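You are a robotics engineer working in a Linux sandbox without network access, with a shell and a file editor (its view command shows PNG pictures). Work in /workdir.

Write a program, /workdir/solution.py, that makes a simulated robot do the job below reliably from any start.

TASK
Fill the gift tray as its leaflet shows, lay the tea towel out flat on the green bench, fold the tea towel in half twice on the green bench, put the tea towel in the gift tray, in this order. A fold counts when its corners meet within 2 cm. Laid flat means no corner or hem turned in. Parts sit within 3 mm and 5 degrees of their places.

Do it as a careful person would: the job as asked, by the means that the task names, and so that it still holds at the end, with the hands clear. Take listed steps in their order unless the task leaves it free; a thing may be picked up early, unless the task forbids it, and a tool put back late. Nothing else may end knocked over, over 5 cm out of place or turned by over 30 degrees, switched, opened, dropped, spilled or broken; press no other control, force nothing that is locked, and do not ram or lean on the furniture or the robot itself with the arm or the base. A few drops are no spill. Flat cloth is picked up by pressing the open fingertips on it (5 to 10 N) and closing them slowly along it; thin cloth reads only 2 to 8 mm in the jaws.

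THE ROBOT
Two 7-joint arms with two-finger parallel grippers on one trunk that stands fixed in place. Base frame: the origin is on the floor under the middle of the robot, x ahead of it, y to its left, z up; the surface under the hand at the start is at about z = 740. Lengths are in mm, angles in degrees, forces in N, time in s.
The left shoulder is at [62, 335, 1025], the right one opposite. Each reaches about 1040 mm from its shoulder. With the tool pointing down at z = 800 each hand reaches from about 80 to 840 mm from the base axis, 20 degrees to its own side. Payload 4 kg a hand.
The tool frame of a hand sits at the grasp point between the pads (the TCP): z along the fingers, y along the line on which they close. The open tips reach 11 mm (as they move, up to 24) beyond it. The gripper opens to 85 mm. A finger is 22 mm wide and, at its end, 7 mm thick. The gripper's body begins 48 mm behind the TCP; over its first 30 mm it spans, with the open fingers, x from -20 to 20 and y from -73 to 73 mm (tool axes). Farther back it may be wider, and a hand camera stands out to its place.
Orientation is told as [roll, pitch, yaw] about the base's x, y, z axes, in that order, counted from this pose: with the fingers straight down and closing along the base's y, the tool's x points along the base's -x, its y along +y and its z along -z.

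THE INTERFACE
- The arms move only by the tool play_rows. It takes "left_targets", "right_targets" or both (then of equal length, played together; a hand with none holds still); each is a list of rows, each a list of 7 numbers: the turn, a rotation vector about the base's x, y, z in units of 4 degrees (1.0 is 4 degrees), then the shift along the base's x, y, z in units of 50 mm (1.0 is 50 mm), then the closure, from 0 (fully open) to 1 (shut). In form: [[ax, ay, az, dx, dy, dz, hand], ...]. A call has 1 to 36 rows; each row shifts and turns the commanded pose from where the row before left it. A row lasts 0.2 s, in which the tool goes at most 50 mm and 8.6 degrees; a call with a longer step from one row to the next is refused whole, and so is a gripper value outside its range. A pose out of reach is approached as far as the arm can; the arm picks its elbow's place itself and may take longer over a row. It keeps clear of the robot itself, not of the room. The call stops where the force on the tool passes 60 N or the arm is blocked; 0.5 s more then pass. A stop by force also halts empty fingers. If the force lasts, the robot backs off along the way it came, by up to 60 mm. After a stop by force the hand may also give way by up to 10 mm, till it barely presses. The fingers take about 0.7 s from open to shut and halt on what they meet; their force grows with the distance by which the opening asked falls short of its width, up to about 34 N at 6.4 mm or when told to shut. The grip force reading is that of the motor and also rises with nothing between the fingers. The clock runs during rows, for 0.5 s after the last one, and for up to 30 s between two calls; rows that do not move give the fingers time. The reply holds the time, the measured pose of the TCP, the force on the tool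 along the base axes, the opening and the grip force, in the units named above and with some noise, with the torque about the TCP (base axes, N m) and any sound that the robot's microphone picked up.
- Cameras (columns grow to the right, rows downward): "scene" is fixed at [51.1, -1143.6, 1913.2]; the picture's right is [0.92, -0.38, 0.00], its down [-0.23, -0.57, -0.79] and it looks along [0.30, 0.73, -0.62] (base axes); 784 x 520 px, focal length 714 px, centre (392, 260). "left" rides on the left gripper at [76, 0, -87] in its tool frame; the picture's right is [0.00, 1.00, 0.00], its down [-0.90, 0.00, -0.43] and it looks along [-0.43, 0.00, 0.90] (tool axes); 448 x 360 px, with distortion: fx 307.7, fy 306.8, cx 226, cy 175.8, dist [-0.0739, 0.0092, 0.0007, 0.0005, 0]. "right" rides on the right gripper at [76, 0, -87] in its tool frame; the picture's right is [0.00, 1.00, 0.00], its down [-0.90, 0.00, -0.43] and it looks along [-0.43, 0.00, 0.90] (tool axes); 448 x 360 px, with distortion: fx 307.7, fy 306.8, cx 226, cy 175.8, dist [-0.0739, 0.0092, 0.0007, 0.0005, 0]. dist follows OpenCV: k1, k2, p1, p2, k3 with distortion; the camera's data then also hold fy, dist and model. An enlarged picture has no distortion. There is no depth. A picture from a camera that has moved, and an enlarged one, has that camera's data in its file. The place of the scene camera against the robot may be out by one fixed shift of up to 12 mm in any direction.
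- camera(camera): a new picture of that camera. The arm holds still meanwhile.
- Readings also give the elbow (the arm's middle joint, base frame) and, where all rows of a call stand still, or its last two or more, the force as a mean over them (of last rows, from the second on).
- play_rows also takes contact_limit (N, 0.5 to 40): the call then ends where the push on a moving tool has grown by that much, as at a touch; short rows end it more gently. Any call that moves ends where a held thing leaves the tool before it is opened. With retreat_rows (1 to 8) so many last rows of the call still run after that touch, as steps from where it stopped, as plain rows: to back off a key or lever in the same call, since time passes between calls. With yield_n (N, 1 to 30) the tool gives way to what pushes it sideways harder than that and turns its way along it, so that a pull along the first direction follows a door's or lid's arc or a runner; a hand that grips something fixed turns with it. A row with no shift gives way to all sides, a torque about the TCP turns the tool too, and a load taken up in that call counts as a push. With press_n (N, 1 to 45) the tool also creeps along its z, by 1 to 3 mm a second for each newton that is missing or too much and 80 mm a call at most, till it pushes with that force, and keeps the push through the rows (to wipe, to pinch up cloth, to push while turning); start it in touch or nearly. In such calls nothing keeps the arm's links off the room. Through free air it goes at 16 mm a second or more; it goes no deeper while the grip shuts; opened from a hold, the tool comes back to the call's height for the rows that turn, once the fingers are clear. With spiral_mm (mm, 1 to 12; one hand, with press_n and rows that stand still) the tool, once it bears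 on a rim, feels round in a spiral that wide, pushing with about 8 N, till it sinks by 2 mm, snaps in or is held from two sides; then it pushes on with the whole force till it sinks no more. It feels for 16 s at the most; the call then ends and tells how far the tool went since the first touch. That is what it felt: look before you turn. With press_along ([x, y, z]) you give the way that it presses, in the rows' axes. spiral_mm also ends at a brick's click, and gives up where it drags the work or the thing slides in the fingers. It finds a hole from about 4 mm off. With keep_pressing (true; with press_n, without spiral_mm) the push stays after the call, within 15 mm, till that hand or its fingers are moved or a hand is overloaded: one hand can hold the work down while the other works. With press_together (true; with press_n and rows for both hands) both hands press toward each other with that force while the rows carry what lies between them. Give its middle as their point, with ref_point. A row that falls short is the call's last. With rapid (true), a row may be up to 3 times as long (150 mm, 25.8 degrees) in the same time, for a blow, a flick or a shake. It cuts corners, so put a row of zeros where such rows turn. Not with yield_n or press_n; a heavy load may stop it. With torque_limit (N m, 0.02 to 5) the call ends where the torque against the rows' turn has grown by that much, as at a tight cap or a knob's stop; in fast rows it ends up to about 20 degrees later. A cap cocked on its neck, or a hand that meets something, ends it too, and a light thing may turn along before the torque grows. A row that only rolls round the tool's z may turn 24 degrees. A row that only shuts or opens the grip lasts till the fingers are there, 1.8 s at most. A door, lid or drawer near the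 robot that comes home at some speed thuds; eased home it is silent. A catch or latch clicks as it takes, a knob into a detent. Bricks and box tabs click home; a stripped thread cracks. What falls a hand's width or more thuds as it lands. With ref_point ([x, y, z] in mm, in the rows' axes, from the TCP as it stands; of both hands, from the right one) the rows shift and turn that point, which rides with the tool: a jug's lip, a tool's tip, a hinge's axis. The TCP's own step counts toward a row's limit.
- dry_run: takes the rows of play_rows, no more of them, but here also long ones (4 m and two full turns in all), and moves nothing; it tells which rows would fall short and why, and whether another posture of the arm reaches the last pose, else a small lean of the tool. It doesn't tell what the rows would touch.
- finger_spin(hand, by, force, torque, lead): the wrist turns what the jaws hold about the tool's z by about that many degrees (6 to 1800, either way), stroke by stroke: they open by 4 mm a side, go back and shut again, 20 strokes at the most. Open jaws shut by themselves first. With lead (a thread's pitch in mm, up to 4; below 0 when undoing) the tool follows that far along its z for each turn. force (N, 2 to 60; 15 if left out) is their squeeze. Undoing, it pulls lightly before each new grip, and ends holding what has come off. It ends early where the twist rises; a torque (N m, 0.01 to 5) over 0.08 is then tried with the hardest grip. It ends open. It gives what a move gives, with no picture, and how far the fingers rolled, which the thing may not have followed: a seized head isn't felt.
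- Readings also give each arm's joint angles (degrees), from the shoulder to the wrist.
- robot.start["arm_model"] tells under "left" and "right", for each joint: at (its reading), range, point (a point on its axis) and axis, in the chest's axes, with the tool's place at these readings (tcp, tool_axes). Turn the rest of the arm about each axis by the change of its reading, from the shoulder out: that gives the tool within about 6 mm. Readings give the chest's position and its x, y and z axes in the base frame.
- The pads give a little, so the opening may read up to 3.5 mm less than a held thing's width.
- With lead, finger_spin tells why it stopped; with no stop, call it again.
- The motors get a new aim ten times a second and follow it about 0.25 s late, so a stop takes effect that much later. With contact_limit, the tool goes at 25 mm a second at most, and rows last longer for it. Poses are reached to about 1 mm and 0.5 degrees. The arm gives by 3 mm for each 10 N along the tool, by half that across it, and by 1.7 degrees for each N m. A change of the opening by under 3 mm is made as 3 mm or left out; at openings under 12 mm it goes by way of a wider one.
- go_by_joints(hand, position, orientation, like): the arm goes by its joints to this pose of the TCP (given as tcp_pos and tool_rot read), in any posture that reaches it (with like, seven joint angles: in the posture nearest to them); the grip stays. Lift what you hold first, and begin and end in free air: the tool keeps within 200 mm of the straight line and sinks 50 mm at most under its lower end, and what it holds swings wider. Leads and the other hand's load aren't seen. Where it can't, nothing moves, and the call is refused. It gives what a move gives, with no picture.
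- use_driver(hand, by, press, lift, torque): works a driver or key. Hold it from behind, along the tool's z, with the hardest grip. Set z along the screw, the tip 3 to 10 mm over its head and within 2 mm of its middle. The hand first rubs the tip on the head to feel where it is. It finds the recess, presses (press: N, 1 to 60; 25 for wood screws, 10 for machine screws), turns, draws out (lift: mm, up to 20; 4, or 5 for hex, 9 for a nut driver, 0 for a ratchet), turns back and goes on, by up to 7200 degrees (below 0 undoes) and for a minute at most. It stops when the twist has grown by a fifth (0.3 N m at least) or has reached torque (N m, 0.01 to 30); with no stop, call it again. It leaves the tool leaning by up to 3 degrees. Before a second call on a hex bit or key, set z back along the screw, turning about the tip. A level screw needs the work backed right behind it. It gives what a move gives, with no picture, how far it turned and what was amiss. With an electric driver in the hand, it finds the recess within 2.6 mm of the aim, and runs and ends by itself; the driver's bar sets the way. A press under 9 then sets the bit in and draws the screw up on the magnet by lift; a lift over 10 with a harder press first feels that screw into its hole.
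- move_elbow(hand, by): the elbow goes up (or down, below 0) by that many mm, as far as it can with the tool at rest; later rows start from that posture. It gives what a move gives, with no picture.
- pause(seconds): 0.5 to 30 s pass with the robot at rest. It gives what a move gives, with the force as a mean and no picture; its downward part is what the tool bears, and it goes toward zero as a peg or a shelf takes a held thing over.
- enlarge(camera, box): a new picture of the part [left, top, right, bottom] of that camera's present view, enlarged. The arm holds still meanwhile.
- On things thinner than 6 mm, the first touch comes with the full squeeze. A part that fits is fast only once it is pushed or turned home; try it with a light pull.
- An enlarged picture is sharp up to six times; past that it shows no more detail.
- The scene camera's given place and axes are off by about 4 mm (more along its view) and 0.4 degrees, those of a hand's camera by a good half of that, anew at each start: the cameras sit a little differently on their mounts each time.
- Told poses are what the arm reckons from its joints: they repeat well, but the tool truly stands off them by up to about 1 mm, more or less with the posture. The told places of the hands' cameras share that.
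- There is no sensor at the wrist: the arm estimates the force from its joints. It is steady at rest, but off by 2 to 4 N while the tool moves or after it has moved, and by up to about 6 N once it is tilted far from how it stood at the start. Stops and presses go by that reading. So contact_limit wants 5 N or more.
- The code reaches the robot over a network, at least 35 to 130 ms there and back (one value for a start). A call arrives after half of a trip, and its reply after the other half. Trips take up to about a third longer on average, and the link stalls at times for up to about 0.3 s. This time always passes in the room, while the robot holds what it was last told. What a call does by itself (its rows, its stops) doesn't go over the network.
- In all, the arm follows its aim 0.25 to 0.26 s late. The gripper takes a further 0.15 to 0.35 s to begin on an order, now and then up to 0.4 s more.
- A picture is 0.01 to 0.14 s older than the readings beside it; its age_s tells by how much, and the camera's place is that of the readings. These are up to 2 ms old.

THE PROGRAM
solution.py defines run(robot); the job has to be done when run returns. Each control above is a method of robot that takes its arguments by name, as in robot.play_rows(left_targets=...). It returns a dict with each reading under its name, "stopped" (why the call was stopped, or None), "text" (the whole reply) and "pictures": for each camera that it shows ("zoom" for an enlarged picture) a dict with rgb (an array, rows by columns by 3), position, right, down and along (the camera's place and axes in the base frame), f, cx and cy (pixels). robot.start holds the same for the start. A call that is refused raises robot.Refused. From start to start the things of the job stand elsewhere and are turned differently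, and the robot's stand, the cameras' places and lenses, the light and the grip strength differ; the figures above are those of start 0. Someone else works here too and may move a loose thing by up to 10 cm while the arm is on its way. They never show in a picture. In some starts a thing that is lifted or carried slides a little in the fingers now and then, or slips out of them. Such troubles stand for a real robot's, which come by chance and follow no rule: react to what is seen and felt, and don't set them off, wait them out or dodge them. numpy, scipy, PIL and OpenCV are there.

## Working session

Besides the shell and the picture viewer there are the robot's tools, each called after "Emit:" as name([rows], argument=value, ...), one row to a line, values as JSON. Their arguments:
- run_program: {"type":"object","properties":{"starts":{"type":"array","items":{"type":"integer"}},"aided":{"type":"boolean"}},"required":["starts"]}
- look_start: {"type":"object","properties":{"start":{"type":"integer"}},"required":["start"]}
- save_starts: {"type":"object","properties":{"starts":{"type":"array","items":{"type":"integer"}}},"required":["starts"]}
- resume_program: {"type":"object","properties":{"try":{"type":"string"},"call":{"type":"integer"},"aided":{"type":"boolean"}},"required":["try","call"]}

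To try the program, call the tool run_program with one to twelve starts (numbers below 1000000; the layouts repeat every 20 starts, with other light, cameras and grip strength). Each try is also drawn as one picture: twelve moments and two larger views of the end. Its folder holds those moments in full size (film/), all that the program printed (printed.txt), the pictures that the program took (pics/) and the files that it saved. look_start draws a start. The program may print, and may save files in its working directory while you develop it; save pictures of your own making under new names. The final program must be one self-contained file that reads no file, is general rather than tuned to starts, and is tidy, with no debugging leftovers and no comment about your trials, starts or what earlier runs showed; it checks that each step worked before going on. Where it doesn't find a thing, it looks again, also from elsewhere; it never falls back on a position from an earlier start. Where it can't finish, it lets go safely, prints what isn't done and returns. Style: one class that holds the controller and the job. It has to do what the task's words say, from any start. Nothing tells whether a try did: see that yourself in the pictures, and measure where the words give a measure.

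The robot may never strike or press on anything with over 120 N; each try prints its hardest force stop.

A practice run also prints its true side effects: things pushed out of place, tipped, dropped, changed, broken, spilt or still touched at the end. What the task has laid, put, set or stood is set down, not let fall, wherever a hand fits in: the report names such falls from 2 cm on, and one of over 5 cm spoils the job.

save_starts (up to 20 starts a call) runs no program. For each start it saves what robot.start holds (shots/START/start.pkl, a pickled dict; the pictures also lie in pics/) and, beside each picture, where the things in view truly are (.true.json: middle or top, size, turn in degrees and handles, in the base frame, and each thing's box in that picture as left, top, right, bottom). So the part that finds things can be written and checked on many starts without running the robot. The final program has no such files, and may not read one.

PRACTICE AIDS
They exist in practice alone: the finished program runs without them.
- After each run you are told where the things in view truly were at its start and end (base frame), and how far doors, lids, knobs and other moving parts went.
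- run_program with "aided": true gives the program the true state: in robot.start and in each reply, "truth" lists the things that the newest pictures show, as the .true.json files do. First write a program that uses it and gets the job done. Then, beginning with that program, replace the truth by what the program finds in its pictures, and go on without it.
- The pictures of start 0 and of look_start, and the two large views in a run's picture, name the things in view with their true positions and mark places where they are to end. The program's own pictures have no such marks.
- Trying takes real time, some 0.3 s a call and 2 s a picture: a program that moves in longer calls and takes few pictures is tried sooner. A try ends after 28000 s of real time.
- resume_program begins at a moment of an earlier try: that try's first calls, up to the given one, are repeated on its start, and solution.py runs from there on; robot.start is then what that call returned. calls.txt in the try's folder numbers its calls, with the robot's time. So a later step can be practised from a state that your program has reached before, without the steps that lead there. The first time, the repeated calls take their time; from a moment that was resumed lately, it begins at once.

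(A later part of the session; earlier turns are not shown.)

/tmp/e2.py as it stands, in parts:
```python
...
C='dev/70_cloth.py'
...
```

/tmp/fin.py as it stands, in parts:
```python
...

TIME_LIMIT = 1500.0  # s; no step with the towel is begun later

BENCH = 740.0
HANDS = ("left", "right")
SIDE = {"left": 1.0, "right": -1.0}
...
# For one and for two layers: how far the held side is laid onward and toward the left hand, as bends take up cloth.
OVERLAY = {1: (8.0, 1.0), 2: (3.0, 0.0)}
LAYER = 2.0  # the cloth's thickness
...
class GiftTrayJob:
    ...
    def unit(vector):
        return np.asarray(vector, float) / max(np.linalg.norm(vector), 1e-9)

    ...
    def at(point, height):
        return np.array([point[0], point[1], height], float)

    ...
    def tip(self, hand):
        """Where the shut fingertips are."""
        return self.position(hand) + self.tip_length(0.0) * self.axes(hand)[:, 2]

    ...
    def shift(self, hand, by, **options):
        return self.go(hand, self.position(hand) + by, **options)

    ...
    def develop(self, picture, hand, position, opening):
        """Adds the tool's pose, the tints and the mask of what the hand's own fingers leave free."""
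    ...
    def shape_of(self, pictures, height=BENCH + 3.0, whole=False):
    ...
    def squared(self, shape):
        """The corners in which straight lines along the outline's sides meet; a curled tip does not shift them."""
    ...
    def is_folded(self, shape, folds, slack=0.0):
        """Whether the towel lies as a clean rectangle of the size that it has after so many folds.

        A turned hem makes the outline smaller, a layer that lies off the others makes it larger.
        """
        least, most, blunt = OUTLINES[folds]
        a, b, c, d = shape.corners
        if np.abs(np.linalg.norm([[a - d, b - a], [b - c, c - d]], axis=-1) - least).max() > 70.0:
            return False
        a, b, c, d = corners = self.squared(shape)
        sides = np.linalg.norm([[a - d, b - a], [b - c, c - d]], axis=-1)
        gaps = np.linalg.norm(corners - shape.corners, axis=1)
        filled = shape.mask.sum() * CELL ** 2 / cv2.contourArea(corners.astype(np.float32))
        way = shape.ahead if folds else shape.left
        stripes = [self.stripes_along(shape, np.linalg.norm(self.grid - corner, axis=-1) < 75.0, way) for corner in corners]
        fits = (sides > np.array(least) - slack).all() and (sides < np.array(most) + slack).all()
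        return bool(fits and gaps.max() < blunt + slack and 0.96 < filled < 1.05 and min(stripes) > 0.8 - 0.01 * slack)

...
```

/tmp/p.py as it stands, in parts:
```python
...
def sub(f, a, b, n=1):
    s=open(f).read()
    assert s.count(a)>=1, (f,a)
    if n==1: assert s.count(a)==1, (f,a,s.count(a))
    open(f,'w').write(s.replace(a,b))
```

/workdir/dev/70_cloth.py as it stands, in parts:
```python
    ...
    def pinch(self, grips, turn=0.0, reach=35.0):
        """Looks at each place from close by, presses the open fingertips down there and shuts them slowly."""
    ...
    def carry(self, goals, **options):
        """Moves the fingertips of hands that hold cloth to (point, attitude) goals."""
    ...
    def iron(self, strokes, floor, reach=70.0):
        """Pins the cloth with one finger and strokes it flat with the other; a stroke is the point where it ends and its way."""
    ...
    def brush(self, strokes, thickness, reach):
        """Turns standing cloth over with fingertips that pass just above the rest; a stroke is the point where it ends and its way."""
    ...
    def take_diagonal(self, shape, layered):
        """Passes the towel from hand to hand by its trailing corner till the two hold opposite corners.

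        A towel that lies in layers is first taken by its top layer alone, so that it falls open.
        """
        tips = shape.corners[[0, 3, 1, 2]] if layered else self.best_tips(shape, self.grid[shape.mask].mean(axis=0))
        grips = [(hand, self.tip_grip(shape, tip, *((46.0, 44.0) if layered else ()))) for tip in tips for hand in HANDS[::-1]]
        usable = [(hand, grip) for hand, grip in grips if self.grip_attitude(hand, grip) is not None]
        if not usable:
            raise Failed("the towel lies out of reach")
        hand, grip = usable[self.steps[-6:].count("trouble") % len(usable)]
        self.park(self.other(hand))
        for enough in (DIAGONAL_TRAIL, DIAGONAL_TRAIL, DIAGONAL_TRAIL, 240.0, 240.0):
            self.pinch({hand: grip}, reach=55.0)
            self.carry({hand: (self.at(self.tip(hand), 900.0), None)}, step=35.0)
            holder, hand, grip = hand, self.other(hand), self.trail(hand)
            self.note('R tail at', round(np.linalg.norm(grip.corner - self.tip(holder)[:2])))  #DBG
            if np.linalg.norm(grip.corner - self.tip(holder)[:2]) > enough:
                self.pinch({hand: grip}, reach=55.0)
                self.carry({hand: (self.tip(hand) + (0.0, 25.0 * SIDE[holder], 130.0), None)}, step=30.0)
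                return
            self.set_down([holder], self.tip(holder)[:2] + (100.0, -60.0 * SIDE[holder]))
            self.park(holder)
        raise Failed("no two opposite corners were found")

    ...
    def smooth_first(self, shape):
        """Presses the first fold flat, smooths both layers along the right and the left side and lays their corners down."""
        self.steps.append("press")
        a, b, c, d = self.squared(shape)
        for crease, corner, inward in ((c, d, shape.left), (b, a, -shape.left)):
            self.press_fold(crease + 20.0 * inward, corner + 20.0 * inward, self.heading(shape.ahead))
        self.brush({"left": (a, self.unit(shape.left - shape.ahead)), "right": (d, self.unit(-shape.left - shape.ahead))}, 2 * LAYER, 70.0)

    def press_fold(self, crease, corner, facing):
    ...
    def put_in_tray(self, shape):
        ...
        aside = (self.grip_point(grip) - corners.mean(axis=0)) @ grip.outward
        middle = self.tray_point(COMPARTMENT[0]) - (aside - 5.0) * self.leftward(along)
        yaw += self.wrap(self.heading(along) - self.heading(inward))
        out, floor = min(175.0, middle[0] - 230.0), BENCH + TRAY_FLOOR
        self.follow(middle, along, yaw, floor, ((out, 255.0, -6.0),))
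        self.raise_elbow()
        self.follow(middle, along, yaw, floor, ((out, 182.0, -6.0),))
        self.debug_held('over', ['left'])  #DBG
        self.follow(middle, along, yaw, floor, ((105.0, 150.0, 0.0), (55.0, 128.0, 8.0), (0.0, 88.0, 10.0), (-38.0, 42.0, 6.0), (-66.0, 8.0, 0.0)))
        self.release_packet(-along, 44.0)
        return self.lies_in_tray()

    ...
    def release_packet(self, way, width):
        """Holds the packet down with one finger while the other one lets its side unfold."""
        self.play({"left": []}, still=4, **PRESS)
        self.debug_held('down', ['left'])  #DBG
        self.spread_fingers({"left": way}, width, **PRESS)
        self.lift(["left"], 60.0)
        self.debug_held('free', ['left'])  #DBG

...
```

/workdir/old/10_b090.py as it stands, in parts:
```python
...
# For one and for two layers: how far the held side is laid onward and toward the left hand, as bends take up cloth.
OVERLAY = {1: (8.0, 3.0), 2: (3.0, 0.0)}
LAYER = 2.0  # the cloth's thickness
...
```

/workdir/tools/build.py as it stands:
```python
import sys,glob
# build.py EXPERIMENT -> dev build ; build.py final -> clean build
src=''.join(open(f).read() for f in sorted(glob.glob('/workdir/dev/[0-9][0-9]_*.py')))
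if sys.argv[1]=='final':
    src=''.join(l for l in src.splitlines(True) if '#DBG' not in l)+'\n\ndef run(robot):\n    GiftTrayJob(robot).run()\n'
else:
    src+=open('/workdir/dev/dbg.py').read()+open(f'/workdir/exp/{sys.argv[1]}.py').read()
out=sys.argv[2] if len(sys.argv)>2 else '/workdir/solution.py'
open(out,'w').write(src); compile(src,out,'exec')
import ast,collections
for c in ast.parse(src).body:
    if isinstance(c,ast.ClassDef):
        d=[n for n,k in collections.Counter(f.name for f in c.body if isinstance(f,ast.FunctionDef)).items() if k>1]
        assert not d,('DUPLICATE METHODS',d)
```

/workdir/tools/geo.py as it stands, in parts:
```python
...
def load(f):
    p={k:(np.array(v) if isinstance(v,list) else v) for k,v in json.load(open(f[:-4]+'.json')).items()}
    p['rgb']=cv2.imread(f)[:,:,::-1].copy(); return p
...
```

View /tmp/m.jpg

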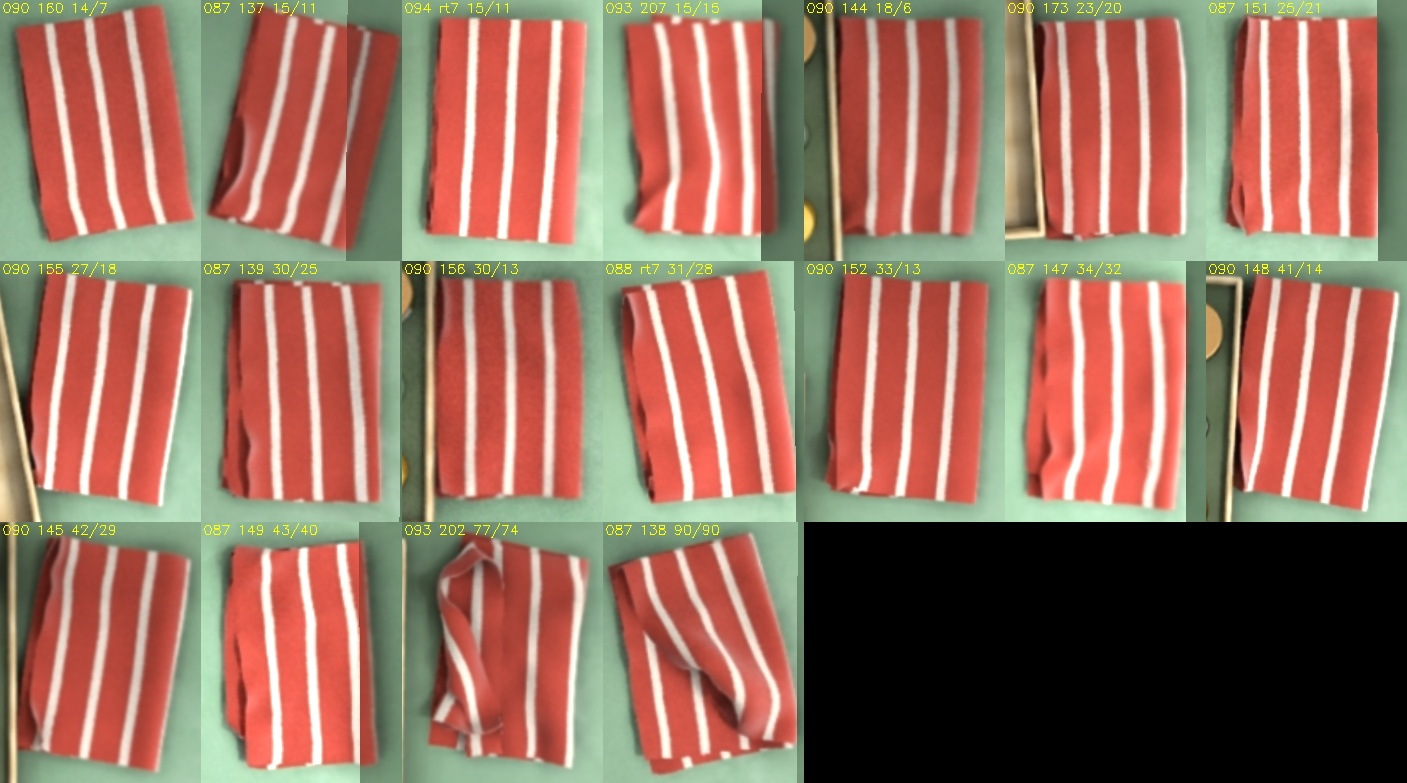

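```bash
cd /workdir && grep -n "self.iron" -B6 -A2 old/70_b087.py | sed -n 1,70p; cat > /tmp/marg.py <<'E'
import sys,pickle,numpy as np,cv2
sys.path.insert(0,'/tmp'); import fin
from fin import *
np.set_printoptions(precision=0,suppress=True)
class R: start={}
V=pickle.load(open('/tmp/views.pkl','rb')); out=[]
pics,truth,me,bt=pickle.load(open('/workdir/runs/095_start7/018_shape.pkl','rb')); V.append(('095_start7','18','2',pics,truth['tea towel'],bt))
import glob
f=sorted(glob.glob('/workdir/runs/095_start7/*shape.pkl'))[3]
pics,truth,me,bt=pickle.load(open(f,'rb')); V.append(('095_start7','x','1',pics,truth['tea towel'],bt))
j=GiftTrayJob(R()); d,_=pickle.load(open('/workdir/cache_7.pkl','rb')); j.__dict__.update(d); j.mount_error={h:np.zeros(3) for h in HANDS}
def margin(self, shape, corner, inward):
    depth, way = (self.grid - corner) @ inward, (self.grid - corner) @ shape.ahead
    band = (way > 8.0) & (way < 40.0) & (depth > 0.0) & (depth < 70.0)
    slopes = np.minimum(shape.stripes[band] @ inward, 0.0)
    return np.percentile(depth[band][slopes < 0.5 * slopes.min()], 20)
for run,idx,st,pics,t,bt in V:
    if st not in('1','2') or t is None: continue
    j.bench_tint=bt; ps=[]
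    for p in pics[:2]:
        pos=p['position']; q=j.develop(dict(p),p['hand'],p['tcp'],p['opening']); q['position']=pos; ps.append(q)
    s=j.shape_of(ps); a,b,c,d=j.squared(s); C=np.array(t['own_corners'])
    if st=='1':
        o=np.argsort(-C[:,1]); 
        for pair,cn,inw,tag in((o[:2],a,-s.left,'L'),(o[2:],d,s.left,'R')):
            out.append((1,round(margin(j,s,cn,inw)),run[:3]+run[-4:]+tag,round(np.linalg.norm(C[pair[0]]-C[pair[1]])),np.abs(C[pair[0]]-C[pair[1]])))
    else:
        out.append((2,round(margin(j,s,a,-s.left)),run[:3]+run[-4:],round(np.linalg.norm(C[:,None]-C[None],axis=-1).max()),np.ptp(C,axis=0)))
out.sort(key=lambda r:r[:2])
print(' | '.join(f'{r[1]}:{r[3]}{r[4]}' for r in out if r[0]==1))
for r in out:
    if r[0]==2: print(*r)
E
time python3 /tmp/marg.py
```

```text
293-
294-    def smooth_towel(self, shape):
295-        """Strokes the two corners flat by which the towel was laid out."""
296-        self.steps.append("smooth")
297-        self.note('R STATE', self.n, round(self.state['t']), 'folds', 's', self.steps[-3:])  #DBG
298-        _, b, c, _ = self.squared(shape)
299:        self.iron({hand: (corner - 6.0 * way, way) for hand, corner, way in (
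300-            ("left", b, self.unit(shape.ahead + 1.5 * shape.left)), ("right", c, self.unit(shape.ahead - 1.5 * shape.left)))}, BENCH + LAYER)
301-
--
314-        corners = self.meet(np.array([near, y + WIDTH / 2]), np.array([near, y - WIDTH / 2]), 1, 0.0)
315-        way = -self.direction(self.bar()[1])
316-        self.spread_fingers(dict.fromkeys(HANDS, way), 40.0)
317-        self.lift(HANDS, 60.0)
318-        self.debug_held('free', HANDS)  #DBG
319-        ways = {hand: self.unit(way - 0.8 * side * self.leftward(way)) for hand, side in SIDE.items()}
320:        self.iron({hand: (corner - 8.0 * ways[hand], ways[hand]) for hand, corner in zip(HANDS, corners)}, BENCH + 2 * LAYER)
321-
322-    def fold_second(self, shape):
--
334-        way = -self.direction(self.bar()[1])
335-        ends = {hand: self.tip(hand)[:2] + 45.0 * way for hand in HANDS}
336-        self.let_go(HANDS, way, 16.0, [(0, 1, 1.0), (0, 2, 1.0), (0, 2, 1.0), (0, 2, 1.0)])
337-        self.debug_held('opened', [])  #DBG
338-        self.let_go(HANDS, way, 22.0, [(6, 4, 0.9), (13, 9, 0.8), (20, 16, 0.65), (27, 26, 0.5), (30, 45, 0.3), (20, 60, 0.1)])
339-        self.debug_held('free', HANDS)  #DBG
340:        self.iron({hand: (end, way) for hand, end in ends.items()}, BENCH + 4 * LAYER, 80.0)
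341-
342-    def side_grips(self, first, second, side, layers):
17:32[20. 25.  0.] | 18:7[6. 3. 0.] | 18:5[2. 5. 1.] | 19:15[ 7.  8. 11.] | 19:11[7. 8. 2.] | 19:7[1. 2. 7.] | 19:15[13.  1.  8.] | 19:37[37.  1.  1.] | 19:13[10.  1.  8.] | 20:4[3. 1. 2.] | 20:8[8. 2. 1.] | 20:30[ 6. 15. 25.] | 20:12[ 6.  2. 10.] | 20:6[4. 5. 0.] | 21:19[18.  5.  5.] | 21:7[5. 4. 2.] | 22:16[13.  7.  5.] | 22:12[8. 5. 8.] | 23:7[0. 5. 5.] | 23:16[13.  7.  5.] | 23:3[1. 3. 0.] | 23:17[ 2. 10. 14.] | 24:15[9. 7. 9.] | 24:5[5. 1. 2.] | 24:16[10. 10.  7.] | 24:10[4. 9. 2.] | 25:3[2. 2. 1.] | 25:14[ 3. 10.  9.] | 25:5[4. 2. 1.] | 26:7[0. 5. 5.] | 26:22[18.  1. 12.] | 26:22[18.  1. 12.] | 26:7[6. 3. 1.] | 26:4[3. 2. 1.] | 26:11[ 2.  4. 10.] | 26:8[0. 8. 2.] | 26:11[6. 9. 1.] | 26:9[1. 7. 6.] | 27:13[12.  4.  2.] | 27:5[1. 5. 1.] | 27:33[31. 11.  2.] | 27:11[11.  2.  1.] | 27:8[7. 4. 1.] | 27:18[ 4. 13. 12.] | 28:14[ 5.  1. 13.] | 28:11[6. 9. 1.] | 28:24[ 9. 22.  2.] | 28:25[24.  6.  0.] | 28:26[ 5. 15. 21.] | 28:13[ 7.  4. 10.] | 29:13[12.  4.  2.] | 29:17[11. 12.  5.] | 29:6[4. 4. 1.] | 29:15[9. 8. 9.] | 29:13[ 4. 11.  5.] | 29:6[1. 4. 4.] | 30:17[11. 12.  5.] | 30:9[0. 4. 8.] | 31:7[3. 6. 2.] | 32:10[4. 9. 1.] | 33:29[25.  9. 11.] | 33:10[ 3. 10.  1.] | 33:9[3. 8. 2.] | 33:26[19. 18.  2.] | 34:12[ 3. 11.  4.] | 36:16[ 4. 12. 10.] | 37:15[ 6. 10.  9.] | 40:20[11. 16.  2.]
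2 10 090t148 41 [ 5. 13. 39.]
2 19 087t137 15 [ 8.  8. 10.]
2 19 087t138 90 [47. 84. 12.]
2 20 093t207 15 [ 8. 14.  4.]
2 22 090t173 23 [20.  2. 11.]
2 26 087t139 30 [ 8. 24. 16.]
2 26 090t145 42 [12. 26. 32.]
2 27 090t144 18 [ 6.  0. 17.]
2 27 093t202 77 [31. 73. 23.]
2 28 090t155 27 [17.  5. 20.]
2 29 090t160 14 [ 5.  6. 12.]
2 30 094art7 15 [11.  4. 12.]
2 31 087t151 25 [11. 18. 20.]
2 33 090t152 33 [11. 12. 32.]
2 33 090t156 30 [12.  9. 29.]
2 35 095art7 33 [11. 30. 15.]
2 36 088art7 31 [28.  7. 12.]
2 38 087t147 34 [28. 15. 11.]
2 39 087t149 43 [38. 14. 15.]
real	0m21.080s
user	0m19.831s
sys	0m2.334s
```

```bash
cd /workdir && python3 - <<'E'
exec(open('/tmp/p.py').read())
f='dev/70_cloth.py'
sub(f,'''        self.brush({"left": (a, self.unit(shape.left - shape.ahead)), "right": (d, self.unit(-shape.left - shape.ahead))}, 2 * LAYER, 70.0)
''','''        ways = {hand: self.unit(side * shape.left - 0.3 * shape.ahead) for hand, side in SIDE.items()}
        self.iron({hand: (corner + 8.0 * shape.ahead - 5.0 * ways[hand], ways[hand]) for hand, corner in zip(HANDS, (a, d))}, BENCH + 2 * LAYER)
''')
sub(f,"((105.0, 150.0, 0.0), (55.0, 128.0, 8.0), (0.0, 88.0, 10.0), (-38.0, 42.0, 6.0), (-66.0, 8.0, 0.0))","((105.0, 150.0, 0.0), (60.0, 126.0, 8.0), (12.0, 88.0, 10.0), (-22.0, 42.0, 6.0), (-50.0, 8.0, 0.0))")
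sub(f,"self.release_packet(-along, 44.0)","self.release_packet(-along, 60.0)")
sub(f,'''            self.pinch({hand: grip}, reach=55.0)
            self.carry({hand: (self.at(self.tip(hand), 900.0), None)}, step=35.0)
''','''            if self.state["t"] > TIME_LIMIT:
                break
            self.pinch({hand: grip}, reach=55.0)
            self.carry({hand: (self.at(self.tip(hand), 900.0), None)}, step=35.0)
''')
h='dev/10_head.py'
sub(h,"OVERLAY = {1: (8.0, 1.0)","OVERLAY = {1: (8.0, 3.0)")
sub(h,"TIME_LIMIT = 1500.0","TIME_LIMIT = 1000.0")
sub('dev/60_towel.py',"min(stripes) > 0.8 - 0.01 * slack","min(stripes) > (0.885 if folds and not slack else 0.8 - 0.01 * slack)")
E
for f in runs/093*/log.txt; do echo $(grep -o '^\[[0-9]* t[0-9]*' $f | tail -1) $(grep "real time" $f); done
python3 tools/build.py final /tmp/fin.py && python3 tools/check.py /tmp/fin.py | grep -v 'unused local'; python3 /tmp/mock.py | tail -9; python3 tools/build.py final; grep -n "DBG\|self.note\|debug" solution.py; tail -5 solution.py
```

```text
[463 t688 # real time 2155
[423 t588 # real time 1842
[379 t692 # real time 2178
[412 t766 # real time 2487
[454 t726 # real time 2346
[474 t669 # real time 2136
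[436 t696 # real time 2289
[454 t708 # real time 2132
[497 t829 # real time 2779
[468 t746 # real time 2404
[472 t777 # real time 2678
[442 t665 # real time 2193
undefined attrs set()
unused methods set()
unused attrs set()
unused globals set()
4 [438.  81. 749.] [-90.   1.  20.] 7 True [256.  41.]
9 [352.  78. 749.] [-90.   1.  20.] 7 True [268. -44.]
3 [352.  78. 809.] [-90.   1.  20.] 7 True [268. -44.]
11 [387.  22. 799.] [-163.    0.    0.] 7 True [320.  -4.]
3 [387.  22. 749.] [-163.    0.    0.] 7 True [320.  -4.]
3 [387.  22. 749.] [-163.    0.    0.] 7 True [320.  -4.]
9 [378.  53. 741.] [-163.    0.    0.] 70 True [291. -16.]
3 [378.  53. 801.] [-163.    0.    0.] 70 True [291. -16.]
[ 382. -155.  801.] [163.   0.   0.]
        print("not done: " + "; ".join(undone) if undone else "all done")


def run(robot):
    GiftTrayJob(robot).run()
```

```bash
cd /workdir && python3 - <<'E'
exec(open('/tmp/p.py').read())
f='dev/70_cloth.py'
sub(f,'''        ways = {hand: self.unit(side * shape.left - 0.3 * shape.ahead) for hand, side in SIDE.items()}
        self.iron({hand: (corner + 8.0 * shape.ahead - 5.0 * ways[hand], ways[hand]) for hand, corner in zip(HANDS, (a, d))}, BENCH + 2 * LAYER)
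''','''        self.shift("right", self.at(c - b, 0.0))
        ways = {hand: self.unit(side * shape.left - 0.5 * shape.ahead) for hand, side in SIDE.items()}
        self.iron({hand: (corner + 6.0 * shape.ahead - 5.0 * ways[hand], ways[hand]) for hand, corner in zip(HANDS, (a, d))}, BENCH + 2 * LAYER, 56.0)
''')
sub('dev/10_head.py',"TIME_LIMIT = 1000.0","TIME_LIMIT = 1100.0")
E
python3 tools/build.py final /tmp/fin.py && python3 tools/check.py /tmp/fin.py | grep -v 'unused local'; python3 /tmp/mock.py | tail -7; python3 tools/build.py final; cat dev/50_fill.py | grep -v '#DBG'; sed -n 58,95p dev/40_room.py
```

```text
undefined attrs set()
unused methods set()
unused attrs set()
unused globals set()
3 [352.  78. 809.] [-90.   1.  20.] 7 True [268. -44.]
10 [391.  40. 799.] [-153.    0.   -0.] 7 True [302.  -1.]
3 [391.  40. 749.] [-153.    0.   -0.] 7 True [302.  -1.]
3 [391.  40. 749.] [-153.    0.   -0.] 7 True [302.  -1.]
9 [380.  62. 744.] [-153.    0.   -0.] 56 True [281. -15.]
3 [380.  62. 804.] [-153.    0.   -0.] 56 True [281. -15.]
[ 384. -164.  804.] [153.   0.   0.]

    # ------------------------------------------------------------------ filling the tray

    def fill_tray(self):
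        self.take_stock()
        for name, well, under in STEPS:
            for _ in range(5):
                if self.fit_part(name, well, under):
                    break
                self.take_stock()
            else:
                raise Failed(f"the {name} is not in its place")

    def take_stock(self):
        """Finds the tray and the parts that are still to be put in."""
        pictures = self.survey()
        if self.tray is None:
            raise Failed("the gift tray was not found")
        for name, well, _ in STEPS:
            if name in self.placed:
                self.places[name][:2] = self.tray_point(WELLS[well][0])
            else:
                self.places.pop(name, None)
                top = self.spot_part(name, pictures)
                if top is not None:
                    self.places[name] = top

    def plan_part(self, name, goal, under):
        """The attitudes for picking a part up and for setting it down; they share one tilt."""
        part, plans = PARTS[name], []
        tip = self.tip_length(2 * part.radius)
        for tilt in (0.0, -8.0, -15.0):
            put = self.best_attitude("left", goal - part.grip * UP, tip, 2 * part.radius + 10, [tilt], (name, under))
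            if put[1] is not None:
                pick = self.best_attitude("left", self.places[name] - part.grip * UP, tip, 2 * part.radius + 20, [tilt], (name,), put[1][0])
                plans.append((min(pick[0], put[0]) + 0.1 * (pick[0] + put[0]), pick[1], put[1]))
                if plans[-1][0] > 13.0:
                    break
        merit, pick, put = max(plans + [(-np.inf, None, None)], key=lambda plan: plan[0])
        if pick is None:
            raise Failed(f"the {name} is out of reach")
        return pick, put

    def grip_pose(self, name, top, attitude):
        """Where the TCP stands when the hand holds a part whose top is at this point."""
        part = PARTS[name]
        lowest = 11.0 * abs(np.sin(np.radians(attitude[1])))
        return top - (part.grip - lowest) * UP - self.tip_length(2 * part.radius) * self.axes_of(attitude)[:, 2]

    def fit_part(self, name, well, under):
        """Takes one part to its place. False when it has to be looked for again."""
        part = PARTS[name]
        if name not in self.places:
            return False
        goal = self.at(self.tray_point(WELLS[well][0]), BENCH + SEAT[name] + part.height)
        for _ in range(3):
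            plan = self.approach_part(name, goal, under)
            if plan is None:
                return False
            held = self.grasp_part(name, plan[0])
            if held is not None:
                return self.insert_part(name, well, under, goal, plan[1], held)
        return False

    def approach_part(self, name, goal, under):
        """Brings the open hand over the part, following it if it was moved. Gives the plan."""
        part = PARTS[name]
        for _ in range(4):
            pick, put = self.plan_part(name, goal, under)
            planned = self.places[name]
            hover = self.grip_pose(name, planned, pick)
            self.rise(880.0)
            self.closure["left"] = 0.0
            self.raise_elbow()
            self.travel("left", self.at(hover, max(hover[2] + 90.0, 880.0)), pick, still=2)
            top = self.spot_part(name, [self.picture("left")], planned[2] - part.height)
            if top is None:
                return None
            self.places[name] = top
            if np.linalg.norm(top - planned) < 25:
                top, share = self.fit_rings(self.picture("left", top, part.radius + 22), part.rings, top, 10.0)
                if share < 0.7:
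                    return None
                self.places[name] = top
                return pick, put
        return None

    def grasp_part(self, name, attitude):
        """Goes down around the part and shuts on it. Gives its top and its axis in the tool frame."""
        part, top = PARTS[name], self.places[name]
        self.closure["left"] = 1.0 - (2 * part.radius + 20) / FULL_OPENING
        self.go("left", self.grip_pose(name, top, attitude) + (part.grip + 25) * UP, attitude, still=2)
        top, share = self.fit_rings(self.picture("left", top, part.radius + 16), part.rings, top, 5.0)
        if share < 0.7:
            return None
        position = self.grip_pose(name, top, attitude)
        self.go("left", position + (part.grip + 8) * UP, attitude)
        if self.go("left", position, attitude, contact_limit=7)["stopped"]:
            return None
        self.set_opening(["left"], 2 * part.radius - 6, rows=4)
        self.set_opening(["left"], 0.0)
        self.settle("left")
        if not self.holding(name):
            self.release(name)
            return None
        axes = self.axes("left")
        grasped = axes.T @ (top - self.position("left")) * (1.0, 0.0, 1.0)
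        return grasped, self.sag(name, grasped, axes.T @ UP), axes.T @ UP

    def sag(self, name, top, axis):
        """How far the held part shows below where it was taken; its distance from the camera is left open."""
        picture = self.picture("left", self.position("left") + self.axes("left") @ top, PARTS[name].radius + 18)
        top, axis = picture["tcp"] + picture["axes"] @ top, picture["axes"] @ axis
        ways = np.array([-axis, 0.3 * self.unit(top - picture["position"])])
        seen, share = self.fit_rings(picture, PARTS[name].rings, top + 4.0 * ways[0], 8.0, ways, axis)
        return np.linalg.lstsq(ways.T, seen - top, rcond=None)[0][0]

    def release(self, name):
        """Opens just wide enough and draws the hand straight up."""
        self.load = np.zeros((0, 3))
        self.set_opening(["left"], 2 * PARTS[name].radius + 11, rows=3)
        self.settle("left")
        self.shift("left", (PARTS[name].grip + 14) * UP, step=20.0)

    def holding(self, name):
        return abs(self.opening("left") - (2 * PARTS[name].radius - 0.7)) < 3.0 and self.state["left_gripper_force"] > 8.0

    def look_pose(self, goal, attitude, foot_above_mouth):
        """The lowest pose beside a part's place from which the camera sees past the carried part."""
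        aside = self.axes_of(attitude)[:, 1]
        aside = aside * np.sign(aside[:2] @ (self.tray[:2] - goal[:2] + 1e-3))
        columns = self.obstacles(goal)
        for lift in np.arange(30.0, 120.0, 10.0) - foot_above_mouth:
            for side in (70.0, -70.0):
                look = goal + side * aside + lift * UP
                if self.reaches("left", look, attitude) and self.clearance(columns, look, attitude, self.opening("left")) > 9.0:
                    return look
        return goal + 70.0 * aside + 100.0 * UP

    def insert_part(self, name, well, under, goal, attitude, held):
        """Carries the held part over its place, lines the two up in the same camera and sets it in."""
        part = PARTS[name]
        grasped, first_sag, axis = held
        source = self.position("left"), self.attitude("left")
        across = np.cross([0.0, 1.0, 0.0], axis)
        self.load = np.array([grasped - part.height * axis + part.radius * (c * across + [0.0, s, 0.0])
                              for c, s in self.direction(np.arange(0, 360, 45)).T])
        del self.places[name]
        if under:
            rings, mouth = PARTS[under].rings, self.places[under].copy()
        else:
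            radius = WELLS[well][1]
            rings, mouth = ((radius + CHAMFER, 0.0), (radius, CHAMFER)), self.at(goal, BENCH + INSERT_TOP)
        depth = mouth[2] - (goal[2] - part.height)
        look = self.look_pose(self.at(mouth, goal[2]) - self.axes_of(attitude) @ grasped, attitude, -depth)
        self.shift("left", 15.0 * UP, step=15.0)
        for _ in range(3):
            if not (self.holding(name) and self.travel("left", look, attitude, still=2) and self.holding(name)):
                break
            self.raise_elbow()
            mouth, share = self.fit_rings(self.picture("left", mouth, rings[0][0] + 20), rings, mouth, 10.0)
            slide = max(self.sag(name, grasped, axis) - first_sag, 0.0)
            if share < 0.7:
                break
            goal = self.at(mouth, goal[2])
            home = goal - self.axes_of(attitude) @ (grasped - slide * axis)
            self.go("left", self.at(home, look[2]), attitude)
            if self.seat_part(name, home, attitude, depth, under):
                goal[:2] += (self.position("left") - home)[:2]
                self.release(name)
                return self.confirm_part(name, under, goal, attitude)
            self.go("left", self.at(home, look[2]), attitude, step=25.0)
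        self.put_back(name, *source)
        return False

    def seat_part(self, name, home, attitude, depth, under):
        """Lowers the part till it bears, feeling for the hole if it stands on the rim."""
        self.clicked = False
        self.go("left", home + (depth + 10.0) * UP, attitude, step=25.0)
        self.go("left", home + (depth + 6.0) * UP, attitude, still=1)
        if not self.holding(name):
            return False
        self.go("left", home - 6.0 * UP, attitude, contact_limit=6, step=4.0)
        high = self.position("left")[2] - home[2]
        limit = 5.0 if under else 3.5
        if under or high > 2.5:
            self.play({"left": []}, still=6, press_n=10, press_along=[0.0, 0.0, -1.0])
        if self.position("left")[2] - home[2] > limit and self.holding(name):
            self.play({"left": []}, still=4, press_n=8, press_along=[0.0, 0.0, -1.0], spiral_mm=4)
        return self.holding(name) and self.position("left")[2] - home[2] < limit

    def confirm_part(self, name, under, goal, attitude):
        """Checks that a part that was let go stands in its place, and presses a closure till it clicks."""
        self.settle("left")
        top, share = self.fit_rings(self.picture("left", goal, PARTS[name].radius + 16), PARTS[name].rings, goal, 7.0)
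        if share < 0.6 or np.linalg.norm(top - goal) > 6.0:
            return False
        self.places[name] = goal
        if under and not self.clicked and not self.press_home(name, attitude):
            return False
        self.placed.append(name)
        return True

    def press_home(self, name, attitude):
        """Presses a closure with the shut fingertips; true if it clicks or is as low as it can be."""
        self.set_opening(["left"], 0.0)
        touch = self.places[name] - self.tip_length(0.0) * self.axes_of(attitude)[:, 2]
        self.go("left", touch + 14.0 * UP, attitude)
        self.go("left", touch - 6.0 * UP, attitude, contact_limit=6, step=4.0)
        for force in (32, 42):
            if not self.clicked:
                self.play({"left": []}, still=6, press_n=force, press_along=[0.0, 0.0, -1.0])
        level = abs(self.position("left")[2] - touch[2]) < 2.5
        self.go("left", touch + 40.0 * UP, attitude)
        return self.clicked or level

    def put_back(self, name, position, attitude):
        """Sets a part that is still in the hand down where it came from."""
        if self.holding(name):
            self.travel("left", position + 15.0 * UP, attitude)
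            self.go("left", position - 10.0 * UP, attitude, contact_limit=6, step=4.0)
        self.release(name)
    def travel(self, hand, position, attitude, still=0, skip=()):
        """Goes up, across and down to a pose, by way of the bench's middle where the straight way is tight."""
        here, now = self.position(hand), self.attitude(hand)
        turn = np.array([self.yaw_change(hand, position, attitude[0]), attitude[1] - now[1], attitude[2] - now[2]])
        routes = []
        for lift in (0.0, 20.0, 40.0, 70.0, 110.0):
            level = max(here[2], position[2]) + lift
            start, end = (self.at(here, level), now), (self.at(position, level), now + turn)
            middle = self.at(np.clip((here[:2] + position[:2]) / 2, (400, -200), (480, 220)), level)
            routes += [[start, end], [start, (middle, now), (middle, now + turn), end]]
        rooms = []
        for route in routes:
            rooms.append(min(self.room_along(hand, first, second, skip) for first, second in zip(route, route[1:])))
            if rooms[-1] > 8.0:
                break
        self.note('travel', hand, position, attitude, np.array(rooms))  #DBG
        stops = [*routes[int(np.argmax(np.array(rooms) - 0.3 * np.arange(len(rooms))))], (position, attitude)]
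        stops = [stop for stop, before in zip(stops, [(here, now)] + stops)
                 if np.linalg.norm(stop[0] - before[0]) + np.abs(self.wrap(stop[1] - before[1])).sum() > 0.5] or stops[-1:]
        for number, stop in enumerate(stops, 1):
            reply = self.go(hand, *stop, still=still if number == len(stops) else 0)
            if reply["stopped"]:
                return False
        return True

    def room_along(self, hand, first, second, skip):
        count = 2 + int(np.linalg.norm(second[0] - first[0]) / 40 + abs(second[1][0] - first[1][0]) / 20)
        room = np.inf
        for part in np.linspace(0.0, 1.0, count):
            position, attitude = (a + part * (b - a) for a, b in zip(first, second))
            wrist = np.linalg.norm(position - WRIST * self.axes_of(attitude)[:, 2] - SHOULDER[hand])
            room = min(room, wrist - 245.0, self.clearance(self.obstacles(position, skip), position, attitude, self.opening(hand)))
        return room
```

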